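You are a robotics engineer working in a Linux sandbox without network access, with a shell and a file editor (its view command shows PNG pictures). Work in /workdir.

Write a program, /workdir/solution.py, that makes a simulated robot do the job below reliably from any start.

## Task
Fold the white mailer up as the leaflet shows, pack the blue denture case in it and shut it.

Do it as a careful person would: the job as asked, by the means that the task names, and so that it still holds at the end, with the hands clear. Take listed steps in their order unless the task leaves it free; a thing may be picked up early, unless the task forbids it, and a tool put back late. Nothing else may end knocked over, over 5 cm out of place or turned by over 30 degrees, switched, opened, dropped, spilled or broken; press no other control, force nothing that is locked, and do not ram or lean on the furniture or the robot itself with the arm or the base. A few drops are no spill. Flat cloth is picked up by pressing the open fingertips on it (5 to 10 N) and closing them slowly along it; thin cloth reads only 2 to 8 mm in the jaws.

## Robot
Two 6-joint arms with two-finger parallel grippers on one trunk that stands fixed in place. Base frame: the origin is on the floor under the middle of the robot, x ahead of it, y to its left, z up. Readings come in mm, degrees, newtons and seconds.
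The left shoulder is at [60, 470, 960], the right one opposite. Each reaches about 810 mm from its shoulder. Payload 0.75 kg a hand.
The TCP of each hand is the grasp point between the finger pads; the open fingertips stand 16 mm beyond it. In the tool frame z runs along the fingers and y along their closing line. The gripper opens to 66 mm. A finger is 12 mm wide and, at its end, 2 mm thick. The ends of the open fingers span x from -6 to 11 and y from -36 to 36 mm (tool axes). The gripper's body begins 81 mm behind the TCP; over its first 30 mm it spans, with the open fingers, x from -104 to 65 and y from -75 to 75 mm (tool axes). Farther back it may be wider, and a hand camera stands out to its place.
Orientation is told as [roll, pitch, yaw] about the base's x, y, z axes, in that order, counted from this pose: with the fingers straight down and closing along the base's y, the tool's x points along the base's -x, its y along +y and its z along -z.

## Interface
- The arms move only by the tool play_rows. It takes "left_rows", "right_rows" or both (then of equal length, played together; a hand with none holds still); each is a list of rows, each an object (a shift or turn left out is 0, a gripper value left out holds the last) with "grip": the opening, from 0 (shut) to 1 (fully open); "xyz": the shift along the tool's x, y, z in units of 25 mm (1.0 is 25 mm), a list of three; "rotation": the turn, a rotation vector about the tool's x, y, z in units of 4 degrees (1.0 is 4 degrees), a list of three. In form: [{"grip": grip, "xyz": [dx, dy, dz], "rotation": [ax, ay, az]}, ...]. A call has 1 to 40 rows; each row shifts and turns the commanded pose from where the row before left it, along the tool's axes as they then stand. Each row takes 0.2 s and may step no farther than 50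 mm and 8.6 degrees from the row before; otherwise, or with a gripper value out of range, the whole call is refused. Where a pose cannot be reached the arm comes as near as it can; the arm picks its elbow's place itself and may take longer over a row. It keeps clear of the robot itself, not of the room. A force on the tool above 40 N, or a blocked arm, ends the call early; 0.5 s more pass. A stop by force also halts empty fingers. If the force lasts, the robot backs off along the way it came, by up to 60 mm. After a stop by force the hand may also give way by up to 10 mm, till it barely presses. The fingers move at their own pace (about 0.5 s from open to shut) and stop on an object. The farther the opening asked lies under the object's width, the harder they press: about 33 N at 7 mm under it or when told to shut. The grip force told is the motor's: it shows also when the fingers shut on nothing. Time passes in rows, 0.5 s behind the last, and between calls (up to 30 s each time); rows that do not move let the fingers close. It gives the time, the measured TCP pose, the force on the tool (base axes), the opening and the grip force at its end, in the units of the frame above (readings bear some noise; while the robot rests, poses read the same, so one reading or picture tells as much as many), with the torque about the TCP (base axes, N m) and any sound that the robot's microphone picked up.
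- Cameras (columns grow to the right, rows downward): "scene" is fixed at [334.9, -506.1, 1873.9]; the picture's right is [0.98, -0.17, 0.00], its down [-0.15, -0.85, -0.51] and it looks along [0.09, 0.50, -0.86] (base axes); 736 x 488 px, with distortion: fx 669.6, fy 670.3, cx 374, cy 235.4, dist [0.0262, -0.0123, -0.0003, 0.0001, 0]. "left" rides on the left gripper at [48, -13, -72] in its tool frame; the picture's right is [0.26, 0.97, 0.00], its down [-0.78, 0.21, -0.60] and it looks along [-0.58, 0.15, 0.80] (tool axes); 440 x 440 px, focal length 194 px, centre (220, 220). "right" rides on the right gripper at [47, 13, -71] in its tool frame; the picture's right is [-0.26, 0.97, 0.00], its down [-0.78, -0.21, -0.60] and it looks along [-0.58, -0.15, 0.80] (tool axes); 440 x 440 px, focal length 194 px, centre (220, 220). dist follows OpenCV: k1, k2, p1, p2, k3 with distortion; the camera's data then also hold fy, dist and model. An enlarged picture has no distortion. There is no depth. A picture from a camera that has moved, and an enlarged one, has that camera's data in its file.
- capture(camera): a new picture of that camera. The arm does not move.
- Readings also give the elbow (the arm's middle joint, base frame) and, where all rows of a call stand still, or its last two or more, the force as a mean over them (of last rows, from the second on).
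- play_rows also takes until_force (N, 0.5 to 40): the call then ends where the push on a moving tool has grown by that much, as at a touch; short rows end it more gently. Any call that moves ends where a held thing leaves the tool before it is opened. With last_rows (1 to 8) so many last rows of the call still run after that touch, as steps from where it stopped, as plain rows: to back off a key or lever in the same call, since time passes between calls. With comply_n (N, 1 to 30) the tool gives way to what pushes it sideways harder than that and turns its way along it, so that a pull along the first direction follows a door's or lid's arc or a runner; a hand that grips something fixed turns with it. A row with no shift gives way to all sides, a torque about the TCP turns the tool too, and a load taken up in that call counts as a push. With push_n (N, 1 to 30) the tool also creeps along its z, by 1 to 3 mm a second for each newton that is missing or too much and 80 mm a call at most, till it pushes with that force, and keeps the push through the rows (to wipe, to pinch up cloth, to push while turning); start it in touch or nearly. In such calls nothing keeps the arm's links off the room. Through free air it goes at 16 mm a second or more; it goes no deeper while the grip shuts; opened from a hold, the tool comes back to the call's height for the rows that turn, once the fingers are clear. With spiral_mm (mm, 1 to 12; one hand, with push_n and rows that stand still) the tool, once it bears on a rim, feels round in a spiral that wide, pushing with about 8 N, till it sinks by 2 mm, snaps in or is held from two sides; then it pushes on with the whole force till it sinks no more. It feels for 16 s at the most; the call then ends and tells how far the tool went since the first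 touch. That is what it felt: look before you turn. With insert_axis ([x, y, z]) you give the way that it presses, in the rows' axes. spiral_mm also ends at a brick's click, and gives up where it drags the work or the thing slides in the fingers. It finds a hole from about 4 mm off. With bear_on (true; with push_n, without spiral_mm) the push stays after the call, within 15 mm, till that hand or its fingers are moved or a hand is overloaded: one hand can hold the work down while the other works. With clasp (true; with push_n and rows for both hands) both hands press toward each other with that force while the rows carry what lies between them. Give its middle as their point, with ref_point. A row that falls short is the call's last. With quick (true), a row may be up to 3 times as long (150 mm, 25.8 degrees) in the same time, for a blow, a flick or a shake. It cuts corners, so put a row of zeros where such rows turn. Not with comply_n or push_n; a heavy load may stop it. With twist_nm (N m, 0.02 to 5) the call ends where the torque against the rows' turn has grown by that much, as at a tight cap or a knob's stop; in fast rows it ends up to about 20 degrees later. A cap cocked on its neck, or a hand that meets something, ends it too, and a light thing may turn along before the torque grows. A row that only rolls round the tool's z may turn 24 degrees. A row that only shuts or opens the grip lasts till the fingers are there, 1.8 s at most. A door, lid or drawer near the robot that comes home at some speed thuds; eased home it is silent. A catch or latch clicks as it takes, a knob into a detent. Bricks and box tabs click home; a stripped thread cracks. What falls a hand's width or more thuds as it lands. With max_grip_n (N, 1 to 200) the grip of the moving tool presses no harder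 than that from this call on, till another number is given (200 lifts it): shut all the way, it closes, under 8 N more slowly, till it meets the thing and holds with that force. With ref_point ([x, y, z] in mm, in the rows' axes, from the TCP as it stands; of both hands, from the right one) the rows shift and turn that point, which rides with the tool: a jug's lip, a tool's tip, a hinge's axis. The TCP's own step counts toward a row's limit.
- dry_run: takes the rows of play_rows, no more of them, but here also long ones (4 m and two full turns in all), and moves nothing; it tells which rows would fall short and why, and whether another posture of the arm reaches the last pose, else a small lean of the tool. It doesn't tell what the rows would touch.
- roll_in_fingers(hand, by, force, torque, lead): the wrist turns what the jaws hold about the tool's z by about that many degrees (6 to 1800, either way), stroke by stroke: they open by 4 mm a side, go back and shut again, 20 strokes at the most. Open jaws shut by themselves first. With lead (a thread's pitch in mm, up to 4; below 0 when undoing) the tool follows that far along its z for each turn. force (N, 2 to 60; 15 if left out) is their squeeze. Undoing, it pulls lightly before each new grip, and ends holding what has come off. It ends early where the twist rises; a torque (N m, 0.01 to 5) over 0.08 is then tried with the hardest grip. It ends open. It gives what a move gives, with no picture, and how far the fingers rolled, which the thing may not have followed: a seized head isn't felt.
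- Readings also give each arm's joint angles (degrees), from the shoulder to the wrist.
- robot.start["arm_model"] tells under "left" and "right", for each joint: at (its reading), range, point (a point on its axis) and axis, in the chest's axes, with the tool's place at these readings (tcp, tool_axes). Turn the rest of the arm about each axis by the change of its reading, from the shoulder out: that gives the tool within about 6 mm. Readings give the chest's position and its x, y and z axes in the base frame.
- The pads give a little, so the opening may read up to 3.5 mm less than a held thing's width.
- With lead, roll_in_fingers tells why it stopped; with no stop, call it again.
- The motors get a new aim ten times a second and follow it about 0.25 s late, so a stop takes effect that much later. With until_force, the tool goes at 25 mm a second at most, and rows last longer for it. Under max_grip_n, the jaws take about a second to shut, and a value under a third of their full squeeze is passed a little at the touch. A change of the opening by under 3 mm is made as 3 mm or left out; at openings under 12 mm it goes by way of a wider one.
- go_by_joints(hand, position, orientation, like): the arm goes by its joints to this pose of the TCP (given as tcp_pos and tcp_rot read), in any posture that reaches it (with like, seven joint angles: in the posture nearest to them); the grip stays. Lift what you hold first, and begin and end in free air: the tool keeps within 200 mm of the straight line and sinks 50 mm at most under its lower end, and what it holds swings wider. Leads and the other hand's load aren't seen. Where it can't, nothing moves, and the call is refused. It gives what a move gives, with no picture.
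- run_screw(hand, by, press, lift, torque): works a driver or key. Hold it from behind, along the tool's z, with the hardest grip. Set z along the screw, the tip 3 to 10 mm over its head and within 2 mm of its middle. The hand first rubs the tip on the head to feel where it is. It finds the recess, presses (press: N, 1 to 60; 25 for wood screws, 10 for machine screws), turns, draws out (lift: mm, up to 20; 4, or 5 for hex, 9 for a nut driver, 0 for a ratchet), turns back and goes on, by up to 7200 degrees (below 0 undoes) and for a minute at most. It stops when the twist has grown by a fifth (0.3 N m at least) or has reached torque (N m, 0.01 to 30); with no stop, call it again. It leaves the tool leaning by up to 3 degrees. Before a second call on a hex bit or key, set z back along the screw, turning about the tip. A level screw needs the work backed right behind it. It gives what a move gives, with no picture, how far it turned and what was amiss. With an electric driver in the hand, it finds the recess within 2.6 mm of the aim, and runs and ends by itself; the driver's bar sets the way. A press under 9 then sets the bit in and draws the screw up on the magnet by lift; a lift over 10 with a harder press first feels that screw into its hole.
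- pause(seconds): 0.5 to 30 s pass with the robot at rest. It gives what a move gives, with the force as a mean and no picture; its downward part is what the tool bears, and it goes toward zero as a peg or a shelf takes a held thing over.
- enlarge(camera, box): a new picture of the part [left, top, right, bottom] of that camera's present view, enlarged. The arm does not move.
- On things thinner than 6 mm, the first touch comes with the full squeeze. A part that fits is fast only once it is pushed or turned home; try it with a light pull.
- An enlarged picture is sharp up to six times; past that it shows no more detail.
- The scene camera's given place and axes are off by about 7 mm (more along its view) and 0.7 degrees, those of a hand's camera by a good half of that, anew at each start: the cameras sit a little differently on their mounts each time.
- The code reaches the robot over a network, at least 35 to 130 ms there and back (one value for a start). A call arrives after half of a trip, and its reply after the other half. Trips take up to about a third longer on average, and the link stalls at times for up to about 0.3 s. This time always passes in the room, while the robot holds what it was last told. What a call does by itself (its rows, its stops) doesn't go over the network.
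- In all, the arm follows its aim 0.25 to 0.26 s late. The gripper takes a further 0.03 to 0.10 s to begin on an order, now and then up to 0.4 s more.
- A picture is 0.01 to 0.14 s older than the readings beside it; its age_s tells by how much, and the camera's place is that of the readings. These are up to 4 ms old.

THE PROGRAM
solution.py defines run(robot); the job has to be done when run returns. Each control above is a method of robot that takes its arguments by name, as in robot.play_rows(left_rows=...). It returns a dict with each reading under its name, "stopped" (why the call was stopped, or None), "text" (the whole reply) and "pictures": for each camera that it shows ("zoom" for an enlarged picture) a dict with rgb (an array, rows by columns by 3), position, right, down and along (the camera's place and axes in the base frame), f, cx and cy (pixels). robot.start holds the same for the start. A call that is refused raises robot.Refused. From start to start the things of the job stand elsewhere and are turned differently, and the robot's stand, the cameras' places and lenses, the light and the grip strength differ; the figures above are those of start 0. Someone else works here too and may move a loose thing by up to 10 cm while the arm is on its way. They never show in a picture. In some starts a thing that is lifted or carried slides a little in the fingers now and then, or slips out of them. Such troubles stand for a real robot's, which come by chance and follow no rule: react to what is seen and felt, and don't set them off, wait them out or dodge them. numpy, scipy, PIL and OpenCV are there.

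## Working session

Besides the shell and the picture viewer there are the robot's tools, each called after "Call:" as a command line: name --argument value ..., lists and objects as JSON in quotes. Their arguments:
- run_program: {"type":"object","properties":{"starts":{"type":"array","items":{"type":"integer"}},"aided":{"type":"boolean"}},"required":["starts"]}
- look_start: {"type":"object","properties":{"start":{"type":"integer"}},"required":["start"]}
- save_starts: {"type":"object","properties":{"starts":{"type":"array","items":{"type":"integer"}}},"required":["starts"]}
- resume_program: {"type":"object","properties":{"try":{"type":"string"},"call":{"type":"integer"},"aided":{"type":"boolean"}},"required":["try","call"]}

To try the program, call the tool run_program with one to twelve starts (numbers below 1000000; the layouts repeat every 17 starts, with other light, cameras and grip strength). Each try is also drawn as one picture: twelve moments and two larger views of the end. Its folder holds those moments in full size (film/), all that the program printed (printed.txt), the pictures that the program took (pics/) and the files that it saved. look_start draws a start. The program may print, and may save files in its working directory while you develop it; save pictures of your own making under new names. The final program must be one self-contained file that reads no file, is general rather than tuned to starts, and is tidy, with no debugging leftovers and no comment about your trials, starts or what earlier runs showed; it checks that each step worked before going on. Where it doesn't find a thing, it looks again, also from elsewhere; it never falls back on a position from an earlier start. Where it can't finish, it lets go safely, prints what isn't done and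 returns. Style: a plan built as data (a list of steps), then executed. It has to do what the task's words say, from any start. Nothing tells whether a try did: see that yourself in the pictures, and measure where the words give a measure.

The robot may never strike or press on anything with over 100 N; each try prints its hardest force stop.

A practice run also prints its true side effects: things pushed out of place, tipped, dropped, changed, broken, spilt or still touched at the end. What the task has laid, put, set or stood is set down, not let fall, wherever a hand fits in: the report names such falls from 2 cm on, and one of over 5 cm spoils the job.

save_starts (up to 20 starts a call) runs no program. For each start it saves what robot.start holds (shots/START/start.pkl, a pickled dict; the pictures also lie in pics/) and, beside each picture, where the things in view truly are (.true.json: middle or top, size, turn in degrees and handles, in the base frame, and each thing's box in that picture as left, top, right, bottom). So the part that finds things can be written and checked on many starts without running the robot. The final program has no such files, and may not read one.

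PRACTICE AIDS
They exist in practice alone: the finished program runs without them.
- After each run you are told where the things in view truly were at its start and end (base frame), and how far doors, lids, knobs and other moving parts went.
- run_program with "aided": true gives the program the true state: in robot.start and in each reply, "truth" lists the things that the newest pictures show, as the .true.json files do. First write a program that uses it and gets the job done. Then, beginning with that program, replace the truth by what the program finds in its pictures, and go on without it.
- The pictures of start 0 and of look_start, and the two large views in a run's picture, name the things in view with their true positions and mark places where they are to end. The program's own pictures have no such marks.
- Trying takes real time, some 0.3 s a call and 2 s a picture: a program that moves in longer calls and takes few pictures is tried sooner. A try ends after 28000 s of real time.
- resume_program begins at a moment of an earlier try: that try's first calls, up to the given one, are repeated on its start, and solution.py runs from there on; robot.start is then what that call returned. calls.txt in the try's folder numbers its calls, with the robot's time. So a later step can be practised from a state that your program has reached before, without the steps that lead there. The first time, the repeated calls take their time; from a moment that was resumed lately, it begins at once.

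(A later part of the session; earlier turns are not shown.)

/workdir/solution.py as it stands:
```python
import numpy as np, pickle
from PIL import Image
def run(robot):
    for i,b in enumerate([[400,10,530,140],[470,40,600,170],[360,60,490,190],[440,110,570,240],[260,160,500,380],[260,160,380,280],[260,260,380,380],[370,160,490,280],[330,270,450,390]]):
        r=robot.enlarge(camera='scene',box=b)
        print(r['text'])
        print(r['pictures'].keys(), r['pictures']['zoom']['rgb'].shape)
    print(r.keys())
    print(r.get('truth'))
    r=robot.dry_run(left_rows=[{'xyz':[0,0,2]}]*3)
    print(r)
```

Call:
run_program --starts '[2]' --aided true

```text
start 2: the program ran to its end; ended at 1 s after 10 calls; force stops 0; side effects: none; picture: runs/002_start2/film.png
truly, at the start (base frame, mm): white mailer middle [401.0, 190.0, 741.0], turned -73.0 degrees; blue denture case middle [567.0, 7.0, 754.0], turned 118.0 degrees; white mailer inside top [405.0, 191.0, 743.0], turned -73.0 degrees; white mailer left inner wall middle [352.0, 346.0, 741.0], turned to -0.0 degrees (shut 90.0, open 0.0); white mailer left wall top middle [361.0, 318.0, 741.0], turned to -0.0 degrees (shut 90.0, open 0.0); white mailer left back ear middle [445.0, 305.0, 741.0], turned to 0.0 degrees (shut 90.0, open 0.0); white mailer left outer wall middle [370.0, 290.0, 741.0], turned to -0.0 degrees (shut 90.0, open 0.0); white mailer left lid wing middle [523.0, 318.0, 741.0], turned to 0.0 degrees (shut 90.0, open 0.0); leaflet middle [677.0, 402.0, 873.0], turned -44.0 degrees; white mailer left front ear middle [299.0, 259.0, 741.0], turned to -0.0 degrees (shut 90.0, open 0.0); white mailer back wall middle [476.0, 213.0, 741.0], turned to -0.0 degrees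 (shut 90.0, open 0.0); white mailer lid middle [548.0, 236.0, 741.0], turned to -0.0 degrees (shut 90.0, open 0.0); white mailer front wall middle [327.0, 166.0, 741.0], turned to 0.0 degrees (shut 90.0, open 0.0); white mailer tuck flap middle [618.0, 258.0, 741.0], turned to -0.0 degrees (shut 90.0, open 0.0); white mailer right back ear middle [503.0, 120.0, 741.0], turned to 0.0 degrees (shut 90.0, open 0.0); white mailer right lid wing middle [575.0, 154.0, 741.0], turned to 0.0 degrees (shut 90.0, open 0.0)
truly, at the end (base frame, mm): white mailer middle [401.0, 190.0, 741.0], turned -73.0 degrees; blue denture case middle [567.0, 7.0, 754.0], turned 118.0 degrees; white mailer inside top [405.0, 191.0, 743.0], turned -73.0 degrees; white mailer left inner wall middle [352.0, 346.0, 741.0], turned to -0.0 degrees (shut 90.0, open 0.0); white mailer left wall top middle [361.0, 318.0, 741.0], turned to -0.0 degrees (shut 90.0, open 0.0); white mailer left back ear middle [445.0, 305.0, 741.0], turned to 0.0 degrees (shut 90.0, open 0.0); white mailer left outer wall middle [370.0, 290.0, 741.0], turned to -0.0 degrees (shut 90.0, open 0.0); white mailer left lid wing middle [523.0, 318.0, 741.0], turned to 0.0 degrees (shut 90.0, open 0.0); leaflet middle [677.0, 402.0, 873.0], turned -44.0 degrees; white mailer left front ear middle [299.0, 259.0, 741.0], turned to -0.0 degrees (shut 90.0, open 0.0); white mailer back wall middle [476.0, 213.0, 741.0], turned to -0.0 degrees (shut 90.0, open 0.0); white mailer lid middle [548.0, 236.0, 741.0], turned to -0.0 degrees (shut 90.0, open 0.0); white mailer front wall middle [327.0, 166.0, 741.0], turned to 0.0 degrees (shut 90.0, open 0.0); white mailer tuck flap middle [618.0, 258.0, 741.0], turned to -0.0 degrees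 (shut 90.0, open 0.0); white mailer right back ear middle [503.0, 120.0, 741.0], turned to 0.0 degrees (shut 90.0, open 0.0); white mailer right lid wing middle [575.0, 154.0, 741.0], turned to 0.0 degrees (shut 90.0, open 0.0)
truly, parts that move: white mailer left inner wall turns from 90 (shut) to 0 (open) degrees: -0 at the start, -0 to -0 on the way, -0 at the end; white mailer left wall top turns from 90 (shut) to 0 (open) degrees: -0 at the start, -0 to -0 on the way, -0 at the end; white mailer left back ear turns from 90 (shut) to 0 (open) degrees: 0 at the start, 0 to 0 on the way, 0 at the end; white mailer left outer wall turns from 90 (shut) to 0 (open) degrees: -0 at the start, -0 to -0 on the way, -0 at the end; white mailer left lid wing turns from 90 (shut) to 0 (open) degrees: 0 at the start, 0 to 0 on the way, 0 at the end; white mailer left front ear turns from 90 (shut) to 0 (open) degrees: -0 at the start, -0 to -0 on the way, -0 at the end; white mailer back wall turns from 90 (shut) to 0 (open) degrees: -0 at the start, -0 to -0 on the way, -0 at the end; white mailer lid turns from 90 (shut) to 0 (open) degrees: -0 at the start, -0 to -0 on the way, -0 at the end
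pivot': [360.0, 321.0, 741.0], 'now': -0.0, 'shut_open': [90.0, 0.0]}, {'name': 'white mailer left wall top', 'centre': [361.0, 318.0, 741.0], 'moves': 'turns', 'axis': [0.95, 0.3, 0.0], 'pivot': [362.0, 315.0, 741.0], 'now': -0.0, 'shut_open': [90.0, 0.0]}, {'name': 'white mailer left back ear', 'centre': [445.0, 305.0, 741.0], 'handles': [[436.0, 320.0, 741.0]], 'moves': 'turns', 'axis': [0.95, 0.3, 0.0], 'pivot': [454.0, 285.0, 741.0], 'now': 0.0, 'shut_open': [90.0, 0.0]}, {'name': 'white mailer left outer wall', 'centre': [370.0, 290.0, 741.0], 'moves': 'turns', 'axis': [0.95, 0.3, 0.0], 'pivot': [378.0, 264.0, 741.0], 'now': -0.0, 'shut_open': [90.0, 0.0]}, {'name': 'white mailer left lid wing', 'centre': [523.0, 318.0, 741.0], 'handles': [[528.0, 338.0, 741.0]], 'moves': 'turns', 'axis': [0.95, 0.3, 0.0], 'pivot': [527.0, 299.0, 741.0], 'now': 0.0, 'shut_open': [90.0, 0.0]}, {'name': 'leaflet', 'centre': [677.0, 402.0, 873.0], 'size': [420.0, 193.0, 265.0], 'yaw': -44.0, 'tilt': 0, 'foot_top_z': [740.0, 1005.0]}, {'name': 'white mailer left front ear', 'centre': [299.0, 259.0, 741.0], 'handles': [[297.0, 277.0, 741.0]], 'moves': 'turns', 'axis': [0.95, 0.3, 0.0], 'pivot': [304.0, 237.0, 741.0], 'now': -0.0, 'shut_open': [90.0, 0.0]}, {'name': 'white mailer back wall', 'centre': [476.0, 213.0, 741.0], 'moves': 'turns', 'axis': [0.3, -0.95, 0.0], 'pivot': [450.0, 205.0, 741.0], 'now': -0.0, 'shut_open': [90.0, 0.0]}, {'name': 'white mailer lid', 'centre': [548.0, 236.0, 741.0], 'moves': 'turns', 'axis': [0.3, -0.95, 0.0], 'pivot': [501.0, 221.0, 741.0], 'now': -0.0, 'shut_open': [90.0, 0.0]}, {'name': 'white mailer front wall', 'centre': [327.0, 166.0, 741.0], 'moves': 'turns', 'axis': [-0.3, 0.95, 0.0], 'pivot': [352.0, 174.0, 741.0], 'now': 0.0, 'shut_open': [90.0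, 0.0]}, {'name': 'white mailer tuck flap', 'centre': [618.0, 258.0, 741.0], 'handles': [[632.0, 262.0, 741.0]], 'moves': 'turns', 'axis': [0.3, -0.95, 0.0], 'pivot': [596.0, 251.0, 741.0], 'now': -0.0, 'shut_open': [90.0, 0.0]}, {'name': 'white mailer right back ear', 'centre': [503.0, 120.0, 741.0], 'handles': [[505.0, 102.0, 741.0]], 'moves': 'turns', 'axis': [-0.95, -0.3, 0.0], 'pivot': [499.0, 142.0, 741.0], 'now': 0.0, 'shut_open': [90.0, 0.0]}, {'name': 'white mailer right lid wing', 'centre': [575.0, 154.0, 741.0], 'handles': [[590.0, 141.0, 741.0]], 'moves': 'turns', 'axis': [-0.95, -0.3, 0.0], 'pivot': [567.0, 171.0, 741.0], 'now': 0.0, 'shut_open': [90.0, 0.0]}], 'pictures': {}}
```

```bash
cd /workdir; ls -R runs/002_start2 | head -50; cut -c1-600 runs/002_start2/printed.txt | head -40; tail -n 1 runs/002_start2/printed.txt | cut -c1-1500; cat runs/002_start2/calls.txt
```

```text
runs/002_start2:
calls.txt
film
film.png
pics
printed.txt
solution.py

runs/002_start2/film:
00_0s.png
01_0s.png
02_0s.png
03_0s.png
04_0s.png
05_0s.png
06_1s.png
07_1s.png
08_1s.png
09_1s.png
10_1s.png
11_1s.png

runs/002_start2/pics:
000_left.json
000_left.png
000_right.json
000_right.png
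000_scene.json
000_scene.png
001_zoom.json
001_zoom.png
002_zoom.json
002_zoom.png
003_zoom.json
003_zoom.png
004_zoom.json
004_zoom.png
005_zoom.json
005_zoom.png
006_zoom.json
006_zoom.png
007_zoom.json
007_zoom.png
008_zoom.json
008_zoom.png
009_zoom.json
009_zoom.png
3.76 times; it has an f, cx and cy of its own
dict_keys(['zoom']) (486, 736, 3)
3.76 times; it has an f, cx and cy of its own
dict_keys(['zoom']) (486, 736, 3)
3.75 times; it has an f, cx and cy of its own
dict_keys(['zoom']) (486, 736, 3)
3.75 times; it has an f, cx and cy of its own
dict_keys(['zoom']) (486, 736, 3)
2.21 times; it has an f, cx and cy of its own
dict_keys(['zoom']) (486, 736, 3)
4.06 times; it has an f, cx and cy of its own
dict_keys(['zoom']) (486, 736, 3)
4.06 times; it has an f, cx and cy of its own
dict_keys(['zoom']) (486, 736, 3)
4.06 times; it has an f, cx and cy of its own
dict_keys(['zoom']) (486, 736, 3)
4.06 times; it has an f, cx and cy of its own
dict_keys(['zoom']) (486, 736, 3)
dict_keys(['stopped', 'text', '4.06 times; it has an f, cx and cy of its own', 'truth', 'pictures'])
[{'name': 'white mailer', 'centre': [401.0, 190.0, 741.0], 'size': [156.0, 103.0, 3.0], 'yaw': -73.0, 'tilt': 0, 'foot_top_z': [740.0, 743.0]}, {'name': 'blue denture case', 'centre': [567.0, 7.0, 754.0], 'size': [56.0, 80.0, 28.0], 'yaw': 118.0, 'tilt': 0, 'foot_top_z': [740.0, 768.0]}, {'name': 'white mailer inside', 'top': [405.0, 191.0, 743.0], 'size': [112.0, 76.0], 'yaw': -73.0}, {'name': 'white mailer left inner wall', 'centre': [352.0, 346.0, 741.0], 'handles': [[346.0, 363.0, 741.0]], 'moves': 'turns', 'axis': [0.95, 0.3, 0.0], 'pivot': [360.0, 321.0, 741.0], 'now': -0.0, 'shut_open':
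{'stopped': None, 'text': 'every row is in reach', 'every row is in reach': '', 'truth': [{'name': 'white mailer', 'centre': [401.0, 190.0, 741.0], 'size': [156.0, 103.0, 3.0], 'yaw': -73.0, 'tilt': 0, 'foot_top_z': [740.0, 743.0]}, {'name': 'blue denture case', 'centre': [567.0, 7.0, 754.0], 'size': [56.0, 80.0, 28.0], 'yaw': 118.0, 'tilt': 0, 'foot_top_z': [740.0, 768.0]}, {'name': 'white mailer inside', 'top': [405.0, 191.0, 743.0], 'size': [112.0, 76.0], 'yaw': -73.0}, {'name': 'white mailer left inner wall', 'centre': [352.0, 346.0, 741.0], 'handles': [[346.0, 363.0, 741.0]], 'moves': 'tu
{'stopped': None, 'text': 'every row is in reach', 'every row is in reach': '', 'truth': [{'name': 'white mailer', 'centre': [401.0, 190.0, 741.0], 'size': [156.0, 103.0, 3.0], 'yaw': -73.0, 'tilt': 0, 'foot_top_z': [740.0, 743.0]}, {'name': 'blue denture case', 'centre': [567.0, 7.0, 754.0], 'size': [56.0, 80.0, 28.0], 'yaw': 118.0, 'tilt': 0, 'foot_top_z': [740.0, 768.0]}, {'name': 'white mailer inside', 'top': [405.0, 191.0, 743.0], 'size': [112.0, 76.0], 'yaw': -73.0}, {'name': 'white mailer left inner wall', 'centre': [352.0, 346.0, 741.0], 'handles': [[346.0, 363.0, 741.0]], 'moves': 'turns', 'axis': [0.95, 0.3, 0.0], 'pivot': [360.0, 321.0, 741.0], 'now': -0.0, 'shut_open': [90.0, 0.0]}, {'name': 'white mailer left wall top', 'centre': [361.0, 318.0, 741.0], 'moves': 'turns', 'axis': [0.95, 0.3, 0.0], 'pivot': [362.0, 315.0, 741.0], 'now': -0.0, 'shut_open': [90.0, 0.0]}, {'name': 'white mailer left back ear', 'centre': [445.0, 305.0, 741.0], 'handles': [[436.0, 320.0, 741.0]], 'moves': 'turns', 'axis': [0.95, 0.3, 0.0], 'pivot': [454.0, 285.0, 741.0], 'now': 0.0, 'shut_open': [90.0, 0.0]}, {'name': 'white mailer left outer wall', 'centre': [370.0, 290.0, 741.0], 'moves': 'turns',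 'axis': [0.95, 0.3, 0.0], 'pivot': [378.0, 264.0, 741.0], 'now': -0.0, 'shut_open': [90.0, 0.0]}, {'name': 'white mailer left lid wing', 'centre': [523.0, 318.0, 741.0], 'handles': [[528.0, 338.0, 741.0]], 'moves': 'turns', 'axis': [0.95, 0.3, 0.0], 'pivot': [527.0, 299.0, 741.0], 'now': 0.0,
1 0.1 s enlarge
2 0.1 s enlarge
3 0.2 s enlarge
4 0.2 s enlarge
5 0.3 s enlarge
6 0.4 s enlarge
7 0.4 s enlarge
8 0.5 s enlarge
9 0.6 s enlarge
10 0.6 s dry_run
```

```bash
cd /workdir; python3 - <<'E'
from PIL import Image
W=Image.new('RGB',(736*2,486*2))
for i in range(4):
    W.paste(Image.open(f'runs/002_start2/pics/00{i+1}_zoom.png'),((i%2)*736,(i//2)*486))
W.save('pics/leaf.png')
W=Image.new('RGB',(736*2,486*2))
for i in range(4):
    W.paste(Image.open(f'runs/002_start2/pics/00{i+6}_zoom.png'),((i%2)*736,(i//2)*486))
W.save('pics/blank.png')
E
```

```text
(no output)
```

View /workdir/pics/leaf.png

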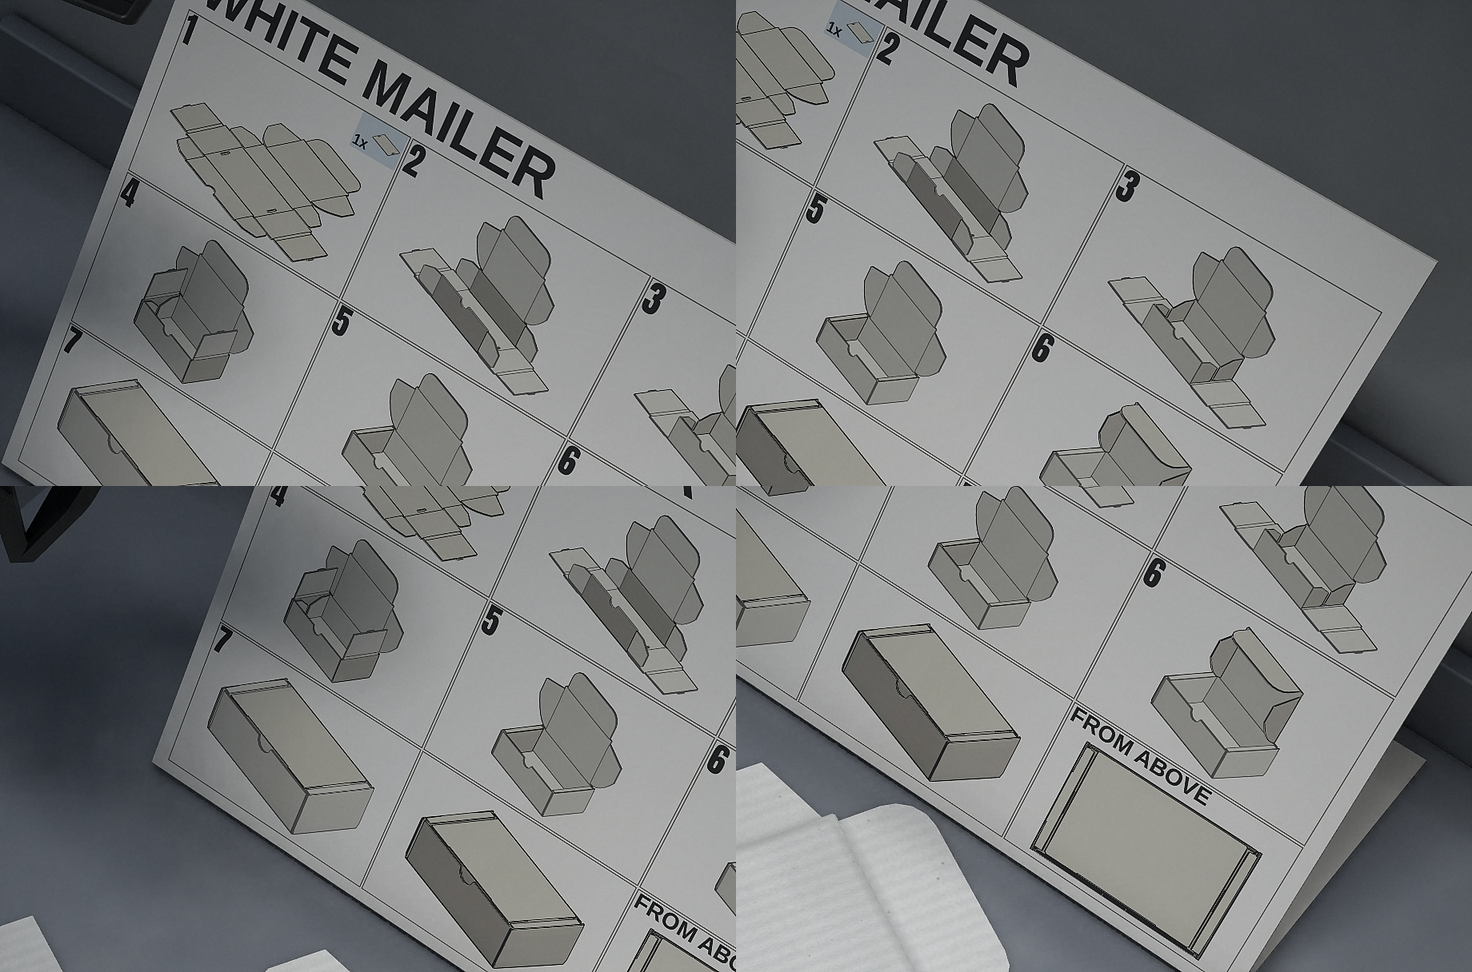

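View /workdir/runs/002_start2/film.png

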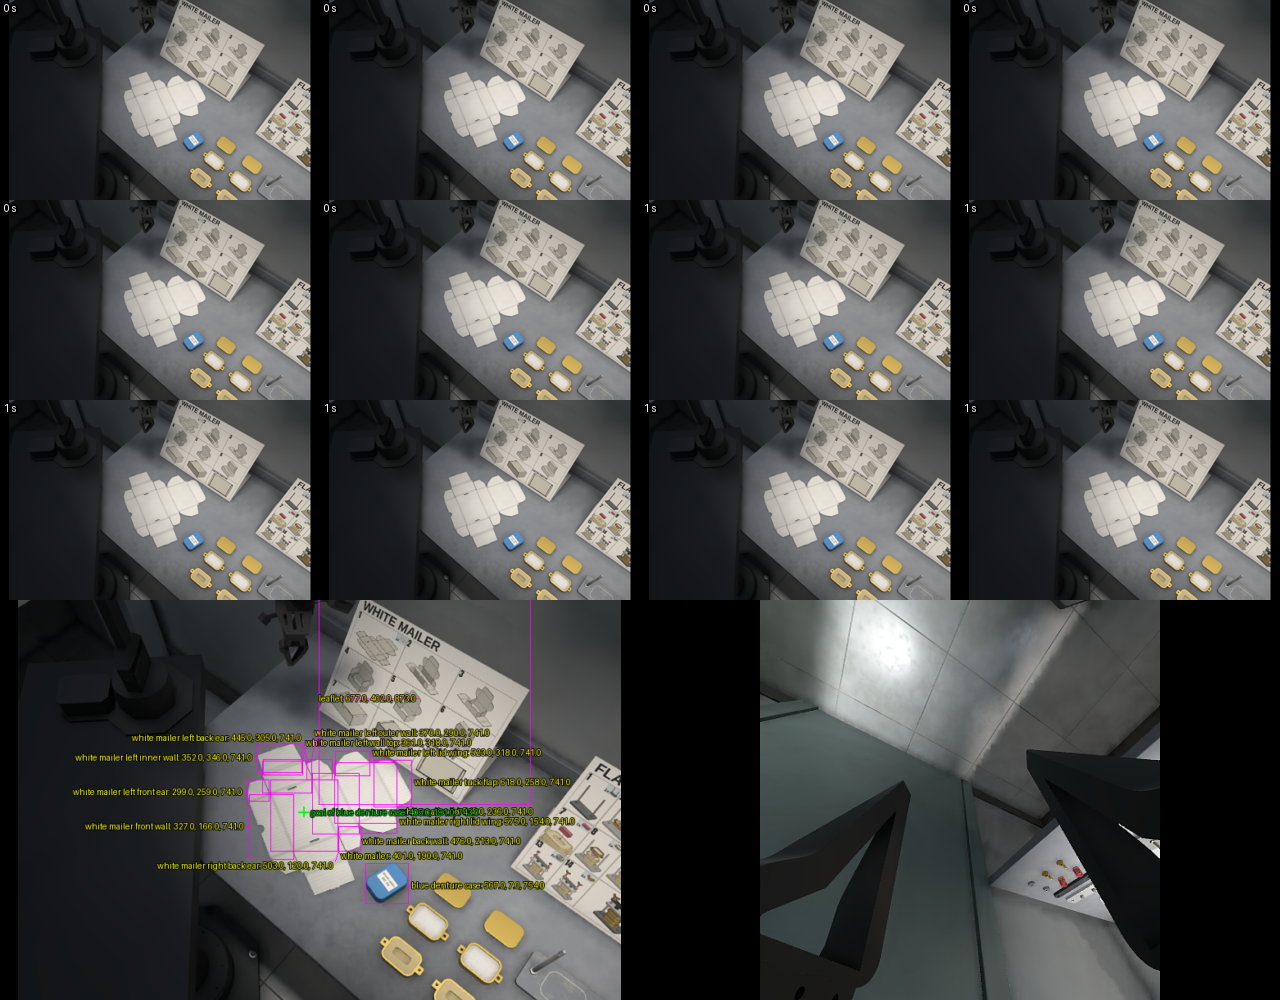

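```bash
cd /workdir; cat > geo.py <<'E'
import json,glob,numpy as np,collections
acc=collections.defaultdict(list)
for s in range(17):
    d={}
    for f in glob.glob(f'shots/{s}/pics/*.true.json'):
        for t in json.load(open(f))['things']: d[t['name']]=t
    m=d['white mailer']; c=np.array(m['centre'][:2]); a=np.radians(m['yaw'])
    # refine yaw
    R=np.array([[np.cos(a),np.sin(a)],[-np.sin(a),np.cos(a)]])
    for k,t in d.items():
        if 'pivot' in t:
            acc[k].append(np.r_[R@(np.array(t['pivot'][:2])-c),R@(np.array(t['centre'][:2])-c),R@(np.array(t.get('handles',[t['centre']])[0][:2])-c)])
for k,v in acc.items(): print(k,len(v),np.round(np.mean(v,0),1))
E
python3 geo.py
cat > rect.py <<'E'
import json,numpy as np,cv2
def proj(cam,P):
    d=P-np.array(cam['position']); x=d@np.array(cam['right']);y=d@np.array(cam['down']);z=d@np.array(cam['along'])
    return np.stack([cam['cx']+cam['f']*x/z,cam['cy']+cam.get('fy',cam['f'])*y/z],-1)
cam=json.load(open('runs/002_start2/pics/005_zoom.json'));print(cam)
im=cv2.imread('runs/002_start2/pics/005_zoom.png')
a=np.radians(-72.7);c=np.array([401,190,743.])
s=3
u,v=np.meshgrid(np.arange(-220,220,1/s),np.arange(280,-140,-1/s))
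P=c+u[...,None]*np.array([np.cos(a),np.sin(a),0])+v[...,None]*np.array([-np.sin(a),np.cos(a),0])
q=proj(cam,P).astype(np.float32)
o=cv2.remap(im,q[...,0],q[...,1],cv2.INTER_CUBIC)
for g in range(-200,221,20):
    x=int((g+220)*s);cv2.line(o,(x,0),(x,12),(0,255,255),1);cv2.putText(o,str(g),(x-10,25),0,0.35,(0,255,255))
for g in range(-140,281,20):
    y=int((280-g)*s);cv2.line(o,(0,y),(12,y),(0,255,255),1);cv2.putText(o,str(g),(14,y+4),0,0.35,(0,255,255))
cv2.imwrite('pics/rect.png',o)
E
python3 rect.py
```

```text
white mailer left outer wall 14 [ -78.2    0.  -105.1   -0.2 -105.1   -0.2]
white mailer left front ear 12 [ -74.6  -79.   -97.   -76.8 -114.1  -73.2]
white mailer left wall top 15 [-131.3   -0.2 -135.1   -0.2 -135.1   -0.2]
white mailer left inner wall 13 [-1.382e+02 -1.000e-01 -1.641e+02 -3.000e-01 -1.822e+02 -4.000e-01]
white mailer left back ear 17 [ -75.    78.5  -97.2   76.4 -114.6   72.4]
white mailer front wall 15 [ -0.1 -51.6   0.1 -77.7   0.1 -77.7]
white mailer back wall 16 [-0.1 51.5 -0.1 78.3 -0.1 78.3]
white mailer left lid wing 16 [ -67.2  152.6  -86.2  155.  -103.2  165.6]
white mailer right front ear 12 [ 74.8 -78.9  97.4 -76.6 114.4 -72.9]
white mailer right outer wall 13 [ 7.840e+01  2.000e-01  1.049e+02 -1.000e-01  1.049e+02 -1.000e-01]
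white mailer lid 16 [-0.000e+00  1.045e+02 -1.000e-01  1.543e+02 -1.000e-01  1.543e+02]
white mailer right back ear 12 [ 74.9  78.6  97.1  76.5 114.3  72.6]
white mailer right wall top 13 [1.313e+02 1.000e-01 1.348e+02 0.000e+00 1.348e+02 0.000e+00]
white mailer right inner wall 11 [1.381e+02 2.000e-01 1.637e+02 1.000e-01 1.822e+02 2.000e-01]
white mailer tuck flap 11 [-1.000e-01  2.040e+02 -1.000e-01  2.270e+02 -2.000e-01  2.422e+02]
white mailer right lid wing 9 [ 66.9 153.   86.  155.2 102.7 166. ]
{'position': [403.4, -395.3, 1868.5], 'right': [0.9964, -0.0846, 0.0], 'down': [-0.0737, -0.8686, -0.49], 'along': [0.0414, 0.4882, -0.8717], 'f': 1483.0, 'cx': 354.6, 'cy': 166.6, 'age_s': 0.108}
```

View /workdir/pics/rect.png

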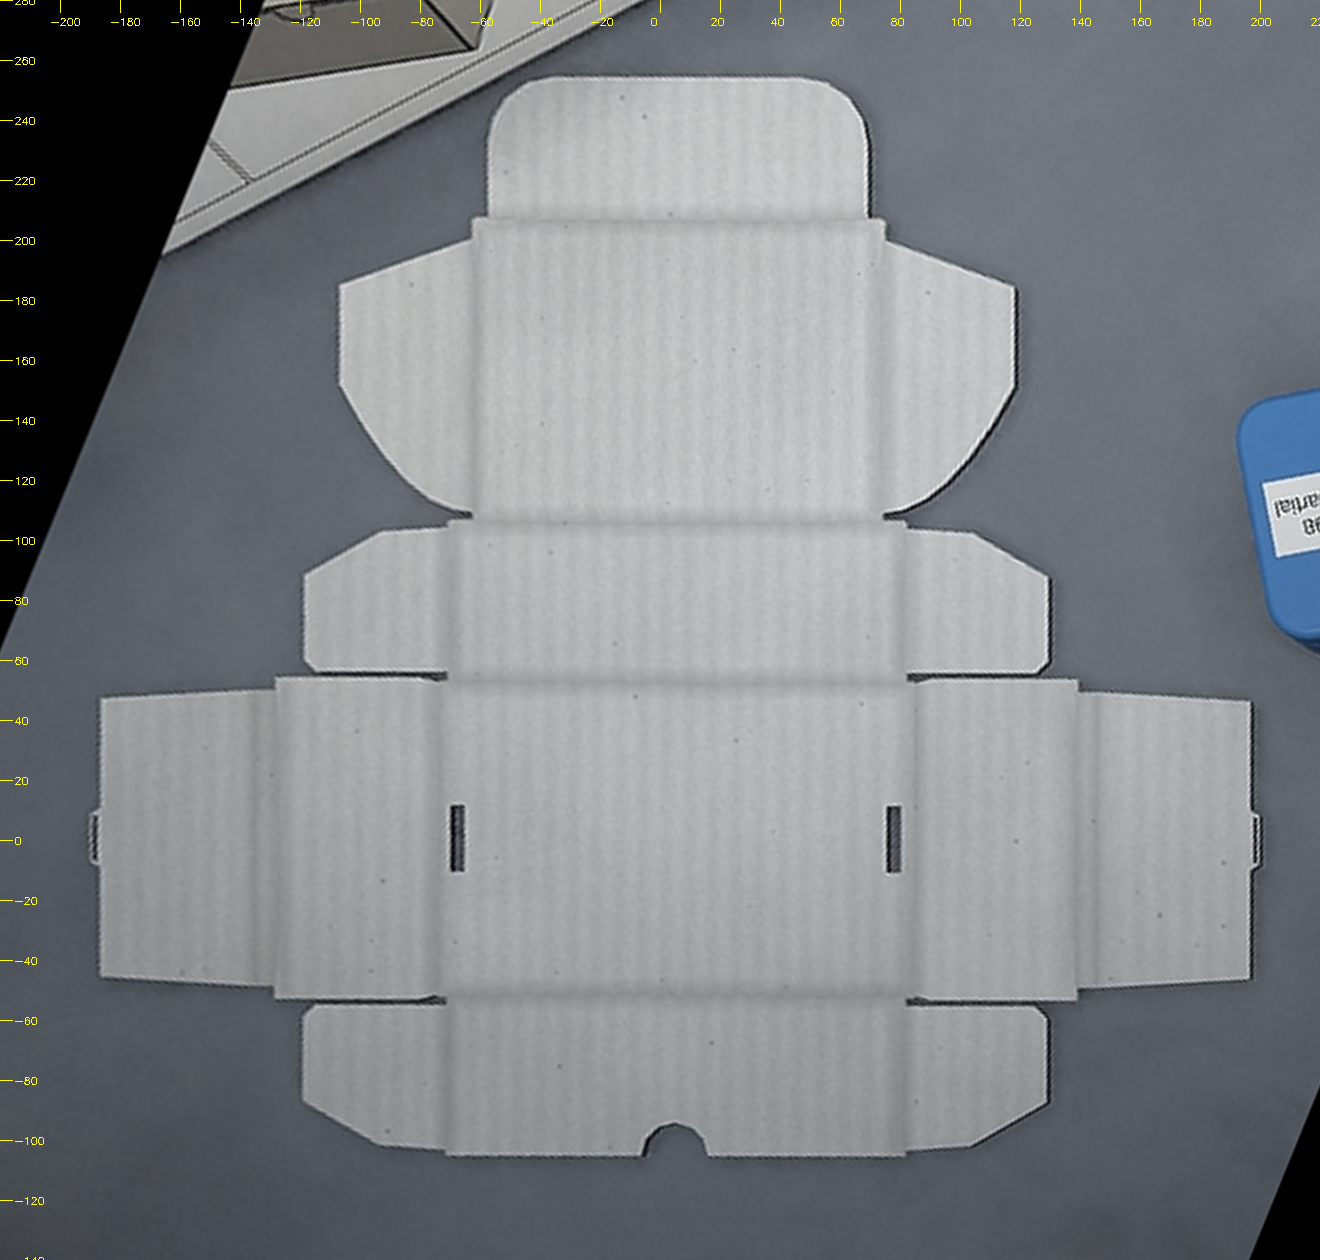

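```bash
cd /workdir; pip list 2>/dev/null | head -30; which gcc g++ cc; mkdir -p dev; cat > dev/lib0.py <<'E'
import numpy as np, pickle
from scipy.spatial.transform import Rotation as Rot
R0=np.diag([-1.,1,-1])
def rpy2R(r): return Rot.from_euler('xyz',r,degrees=True).as_matrix()@R0
def R2rpy(R): return Rot.from_matrix(R@R0).as_euler('xyz',degrees=True)
def unit(v): v=np.asarray(v,float); return v/np.linalg.norm(v)
def frame(z,y):
    z=unit(z); y=np.asarray(y,float); y=unit(y-z*(y@z)); return np.stack([np.cross(y,z),y,z],1)
np.set_printoptions(precision=1,suppress=True,linewidth=200)
class Bot:
    def __init__(s,robot):
        s.r=robot; s.last=robot.start; s.cmd={}; s.grip={}
        for h in('left','right'):
            s.cmd[h]=s.pose(h); s.grip[h]=None
    def pose(s,h): return np.array(s.last[h+'_tcp_pos']),rpy2R(s.last[h+'_tcp_rot'])
    def rows(s,h,way,step=30,rstep=7):
        p,R=s.cmd[h]; out=[]
        for q,S in way:
            q=np.asarray(q,float)
            rv=Rot.from_matrix(R.T@S).as_rotvec()
            n=int(max(1,np.ceil(np.linalg.norm(q-p)/step),np.ceil(np.degrees(np.linalg.norm(rv))/rstep)))
            dR=Rot.from_rotvec(rv/n).as_matrix(); d=(q-p)/n
            for i in range(n):
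                out.append({'xyz':list(R.T@d/25),'rotation':list(np.degrees(rv/n)/4)}); R=R@dR
            p=q
        return out,(p,R)
    def go(s,h,way,grip=None,step=30,rstep=7,hold=0,**kw):
        rows,end=s.rows(h,way,step,rstep)
        rows+= [{'xyz':[0,0,0]} for _ in range(hold)]
        if grip is not None: rows[0]['grip']=grip
        for i in range(0,len(rows),40):
            r=s.r.play_rows(**{h+'_rows':rows[i:i+40]},**kw); s.last=r
            if r['stopped']: break
        s.cmd[h]=end
        return r
    def rep(s,h,tag=''):
        p,R=s.pose(h); q,S=s.cmd[h]; r=s.last
        print(tag,h,'t',r['time_s'],'p',p,'err',p-q,'rerr',np.degrees(Rot.from_matrix(R@S.T).as_rotvec()),'F',r[h+'_contact_force'],'w',r[h+'_grip_width'],'stop',r['stopped'])
E
cat > dev/e1.py <<'E'
def run(robot):
    b=Bot(robot)
    r=b.go('left',[(np.array([330,150,950.]),rpy2R([0,0,0]))]); b.rep('left'); print(r['text']); print(list(r.keys()), list(r['pictures'].keys()))
    for i in range(3):
        b.go('left',[b.cmd['left']]); b.rep('left','still')
    for i in range(4):
        p,R=b.cmd['left']; b.go('left',[(p+[0,0,-2],R)]); b.rep('left','down2')
    for i in range(4):
        p,R=b.cmd['left']; b.go('left',[(p+[0,0,2],R)]); b.rep('left','up2')
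    for i in range(4):
        p,R=b.cmd['left']; b.go('left',[(p+[2,0,0],R)]); b.rep('left','x2')
    for i in range(4):
        p,R=b.cmd['left']; b.go('left',[(p+[-2,0,0],R)]); b.rep('left','x-2')
    cam=robot.start['pictures']['scene']
    def shot(P,w=110):
        d=P-cam['position']; x=cam['cx']+cam['f']*(d@cam['right'])/(d@cam['along']); y=cam['cy']+cam['f']*(d@cam['down'])/(d@cam['along'])
        robot.enlarge(camera='scene',box=[int(x-w),int(y-w*.66),int(x+w),int(y+w*.66)])
    P=np.array([450,50,1000.])
    a=unit(P-cam['position']); z=unit(np.cross(a,[0,0,1.]))
    R=frame(z,np.cross(a,z))
    if R[2,0]<0: R=frame(z,-np.cross(a,z))
    b.go('left',[(P,R)]); b.rep('left','flat'); shot(P-70*z); shot(P-30*z,62)
    robot.capture(camera='left')
    b.go('left',[(P,R)],grip=0,hold=4); b.rep('left','flat'); shot(P-30*z,62)
    robot.capture(camera='left')
    R=R@Rot.from_euler('z',90,degrees=True).as_matrix()
    b.go('left',[(P,R)]); b.rep('left','flat'); shot(P-70*z); shot(P-30*z,62)
E
cat dev/lib0.py dev/e1.py > solution.py
```

```text
which: no gcc in (/usr/local/sbin:/usr/local/bin:/usr/sbin:/usr/bin:/sbin:/bin)
which: no g++ in (/usr/local/sbin:/usr/local/bin:/usr/sbin:/usr/bin:/sbin:/bin)
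which: no cc in (/usr/local/sbin:/usr/local/bin:/usr/sbin:/usr/bin:/sbin:/bin)
```

Call:
run_program --starts '[0]'

```text
start 0: the program ran to its end; ended at 25 s after 30 calls; force stops 0; side effects: none; picture: runs/003_start0/film.png
truly, at the start (base frame, mm): white mailer middle [382.0, 44.0, 741.0], turned -44.0 degrees; blue denture case middle [635.0, -128.0, 754.0], turned -31.0 degrees; white mailer inside top [384.0, 47.0, 743.0], turned -44.0 degrees; white mailer left outer wall middle [306.0, 117.0, 741.0], turned to -0.0 degrees (shut 90.0, open 0.0); white mailer left front ear middle [259.0, 57.0, 741.0], turned to -0.0 degrees (shut 90.0, open 0.0); white mailer left wall top middle [285.0, 138.0, 741.0], turned to -0.0 degrees (shut 90.0, open 0.0); white mailer left inner wall middle [264.0, 158.0, 741.0], turned to -0.0 degrees (shut 90.0, open 0.0); white mailer left back ear middle [365.0, 166.0, 741.0], turned to 0.0 degrees (shut 90.0, open 0.0); white mailer front wall middle [327.0, -12.0, 741.0], turned to 0.0 degrees (shut 90.0, open 0.0); white mailer back wall middle [436.0, 100.0, 741.0], turned to -0.0 degrees (shut 90.0, open 0.0); white mailer left lid wing middle [428.0, 215.0, 741.0], turned to 0.0 degrees (shut 90.0, open 0.0); white mailer right front ear middle [398.0, -79.0, 741.0], turned to -0.0 degrees (shut 90.0, open 0.0); white mailer right outer wall middle [457.0, -30.0, 741.0], turned to -0.0 degrees (shut 90.0, open 0.0); white mailer lid middle [489.0, 154.0, 741.0], turned to -0.0 degrees (shut 90.0, open 0.0); white mailer right back ear middle [505.0, 31.0, 741.0], turned to 0.0 degrees (shut 90.0, open 0.0); white mailer right wall top middle [478.0, -50.0, 741.0], turned to -0.0 degrees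 (shut 90.0, open 0.0)
truly, at the end (base frame, mm): white mailer middle [382.0, 44.0, 741.0], turned -44.0 degrees; blue denture case middle [635.0, -128.0, 754.0], turned -31.0 degrees; white mailer inside top [384.0, 47.0, 743.0], turned -44.0 degrees; white mailer back wall middle [436.0, 100.0, 741.0], turned to -0.0 degrees (shut 90.0, open 0.0); white mailer left back ear middle [365.0, 166.0, 741.0], turned to 0.0 degrees (shut 90.0, open 0.0); white mailer left outer wall middle [306.0, 117.0, 741.0], turned to -0.0 degrees (shut 90.0, open 0.0); white mailer left wall top middle [285.0, 138.0, 741.0], turned to -0.0 degrees (shut 90.0, open 0.0); white mailer lid middle [489.0, 154.0, 741.0], turned to -0.0 degrees (shut 90.0, open 0.0); white mailer front wall middle [327.0, -12.0, 741.0], turned to 0.0 degrees (shut 90.0, open 0.0); white mailer left lid wing middle [428.0, 215.0, 741.0], turned to 0.0 degrees (shut 90.0, open 0.0); white mailer right back ear middle [505.0, 31.0, 741.0], turned to 0.0 degrees (shut 90.0, open 0.0); white mailer left front ear middle [259.0, 57.0, 741.0], turned to -0.0 degrees (shut 90.0, open 0.0); white mailer right outer wall middle [457.0, -30.0, 741.0], turned to -0.0 degrees (shut 90.0, open 0.0); white mailer left inner wall middle [264.0, 158.0, 741.0], turned to -0.0 degrees (shut 90.0, open 0.0); white mailer right lid wing middle [552.0, 95.0, 741.0], turned to 0.0 degrees (shut 90.0, open 0.0); white mailer right wall top middle [478.0, -50.0, 741.0], turned to -0.0 degrees (shut 90.0, open 0.0)
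truly, parts that move: white mailer left outer wall turns from 90 (shut) to 0 (open) degrees: -0 at the start, -0 to -0 on the way, -0 at the end; white mailer left front ear turns from 90 (shut) to 0 (open) degrees: -0 at the start, -0 to -0 on the way, -0 at the end; white mailer left wall top turns from 90 (shut) to 0 (open) degrees: -0 at the start, -0 to -0 on the way, -0 at the end; white mailer left inner wall turns from 90 (shut) to 0 (open) degrees: -0 at the start, -0 to -0 on the way, -0 at the end; white mailer left back ear turns from 90 (shut) to 0 (open) degrees: 0 at the start, 0 to 0 on the way, 0 at the end; white mailer front wall turns from 90 (shut) to 0 (open) degrees: 0 at the start, 0 to 0 on the way, 0 at the end; white mailer back wall turns from 90 (shut) to 0 (open) degrees: -0 at the start, -0 to -0 on the way, -0 at the end; white mailer left lid wing turns from 90 (shut) to 0 (open) degrees: 0 at the start, 0 to 0 on the way, 0 at the end
4 0.2] F [1.9, -2.2, 0.1] w 66.0 stop None
still left t 3.2 p [330.4 148.5 950.7] err [ 0.4 -1.5  0.7] rerr [0.2 0.4 0.2] F [1.8, -2.5, 1.6] w 66.0 stop None
still left t 4.0 p [330.3 148.6 950.6] err [ 0.3 -1.4  0.6] rerr [0.2 0.4 0.2] F [2.1, -2.9, 1.4] w 66.0 stop None
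down2 left t 4.7 p [330.4 148.5 949.7] err [ 0.4 -1.5  1.7] rerr [-0.   0.3  0.2] F [1.5, -2.0, 0.1] w 66.0 stop None
down2 left t 5.5 p [330.7 148.2 948.6] err [ 0.7 -1.8  2.6] rerr [-0.1  0.2  0.2] F [0.4, -2.9, 1.2] w 66.0 stop None
down2 left t 6.3 p [330.7 148.4 945.8] err [ 0.7 -1.6  1.8] rerr [-0.3  0.1  0.2] F [2.1, -1.8, 0.5] w 66.0 stop None
down2 left t 7.0 p [330.3 148.5 944.5] err [ 0.3 -1.5  2.5] rerr [-0.3 -0.   0.2] F [1.4, -1.5, 1.4] w 66.0 stop None
up2 left t 7.8 p [330.3 148.6 944.4] err [ 0.3 -1.4  0.4] rerr [-0.3 -0.   0.2] F [0.5, -1.4, -0.3] w 66.0 stop None
up2 left t 8.6 p [329.9 149.4 944.5] err [-0.1 -0.6 -1.5] rerr [-0.1  0.3  0.2] F [0.0, 1.3, -1.1] w 66.0 stop None
up2 left t 9.3 p [329.1 150.1 944.6] err [-0.9  0.1 -3.4] rerr [0.1 0.4 0.2] F [0.3, -0.6, -0.7] w 66.0 stop None
up2 left t 10.1 p [328.4 151.1 944.9] err [-1.6  1.1 -5.1] rerr [0.4 0.6 0.2] F [1.1, 0.1, -2.3] w 66.0 stop None
x2 left t 10.9 p [328.6 150.9 945.4] err [-3.4  0.9 -4.6] rerr [0.4 0.6 0.2] F [-1.4, 0.7, -1.7] w 66.0 stop None
x2 left t 11.6 p [330.9 150.8 947.6] err [-3.1  0.8 -2.4] rerr [0.1 0.4 0.2] F [-1.8, 1.5, -1.9] w 66.0 stop None
x2 left t 12.4 p [332.4 150.5 949. ] err [-3.6  0.5 -1. ] rerr [-0.   0.3  0.2] F [-2.1, 2.1, -1.8] w 66.0 stop None
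x2 left t 13.2 p [335.6 150.8 950.8] err [-2.4  0.8  0.8] rerr [-0.2  0.1  0.2] F [-3.6, 3.2, -0.3] w 66.0 stop None
x-2 left t 13.9 p [335.5 150.8 950.8] err [-0.5  0.8  0.8] rerr [-0.2  0.1  0.2] F [0.0, 0.3, -0.1] w 66.0 stop None
x-2 left t 14.7 p [335.5 150.8 950.8] err [1.5 0.8 0.8] rerr [-0.2  0.2  0.2] F [2.0, -0.7, 0.6] w 66.0 stop None
x-2 left t 15.5 p [334.5 150.7 949.9] err [ 2.5  0.7 -0.1] rerr [-0.1  0.2  0.1] F [2.8, -2.0, 0.9] w 66.0 stop None
x-2 left t 16.2 p [332.4 150.7 947.9] err [ 2.4  0.7 -2.1] rerr [0.1 0.4 0.1] F [3.6, -2.6, 0.2] w 66.0 stop None
flat left t 19.4 p [394.9  96.4 982.1] err [-55.1  46.4 -17.9] rerr [ 49.4   9.5 -46.4] F [2.0, 0.0, 0.9] w 66.0 stop None
flat left t 21.6 p [393.4  95.2 981.3] err [-56.6  45.2 -18.7] rerr [ 49.3   9.7 -46.7] F [0.5, -0.3, 0.8] w 0.0 stop None
flat left t 24.9 p [393.4  96.8 979.1] err [-56.6  46.8 -20.9] rerr [ 49.7  10.2 -46.4] F [-0.4, 1.5, -0.4] w 0.0 stop None
```

```bash
cd /workdir; head -24 runs/003_start0/printed.txt | cut -c1-300; ls runs/003_start0/pics; python3 - <<'E'
from PIL import Image
import glob
fs=sorted(glob.glob('runs/003_start0/pics/*zoom.png'))
W=Image.new('RGB',(736*2,486*2))
for i,k in enumerate([0,1,3,4]):
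    W.paste(Image.open(fs[k]).point(lambda v:int(255*(v/255)**0.55)),((i%2)*736,(i//2)*486))
W.save('pics/t.png')
E
```

```text
 left t 1.6 p [330.6 148.4 951.3] err [ 0.6 -1.6  1.3] rerr [0.2 0.4 0.2] F [0.9, -2.6, 0.4] w 66.0 stop None
time_s: 1.6
left_tcp_pos: [330.6, 148.4, 951.3]
left_tcp_rot: [0.2, 0.4, 0.2]
left_contact_force: [0.9, -2.6, 0.4]
left_moment: [0.02, 0.03, 0.04]
left_grip_width: 66.0
left_grasp_force: 0.1
left_joint angles: [49.8, 14.7, 0.0, 91.6, 0.2, 74.2, 50.0]
left_elbow: [146.0, 367.9, 1234.9]
right_tcp_pos: [326.2, -715.7, 1019.5]
right_tcp_rot: [0.9, 1.3, 0.0]
right_contact_force: [-0.4, 0.9, 0.5]
right_moment: [-0.01, -0.04, 0.0]
right_grip_width: 66.0
right_grasp_force: 0.0
right_joint angles: [-42.6, 2.1, 0.0, 95.3, -0.2, 84.2, -42.6]
right_elbow: [112.0, -518.2, 1258.1]
left joints allow a turn about the tool's z of: [220.0, -120.0]
chest position: [0.0, -0.0, 960.0]
chest axes: [[1.0, 0.0, 0.0], [0.0, 1.0, 0.0], [0.0, 0.0, 1.0]]
['stopped', 'text', 'time_s', 'left_tcp_pos', 'left_tcp_rot', 'left_contact_force', 'left_moment', 'left_grip_width', 'left_grasp_force', 'left_joint angles', 'left_elbow', 'right_tcp_pos', 'right_tcp_rot', 'right_contact_force', 'right_moment', 'right_grip_width', 'right_grasp_force', 'right_joint 
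still left t 2.5 p [330.4 148.4 950.7] err [ 0.4 -1.6  0.7] rerr [0.2 0.4 0.2] F [1.9, -2.2, 0.1] w 66.0 stop None
still left t 3.2 p [330.4 148.5 950.7] err [ 0.4 -1.5  0.7] rerr [0.2 0.4 0.2] F [1.8, -2.5, 1.6] w 66.0 stop None
000_left.json
000_left.png
000_right.json
000_right.png
000_scene.json
000_scene.png
025_zoom.json
025_zoom.png
026_zoom.json
026_zoom.png
027_left.json
027_left.png
030_zoom.json
030_zoom.png
031_left.json
031_left.png
033_zoom.json
033_zoom.png
034_zoom.json
034_zoom.png
```

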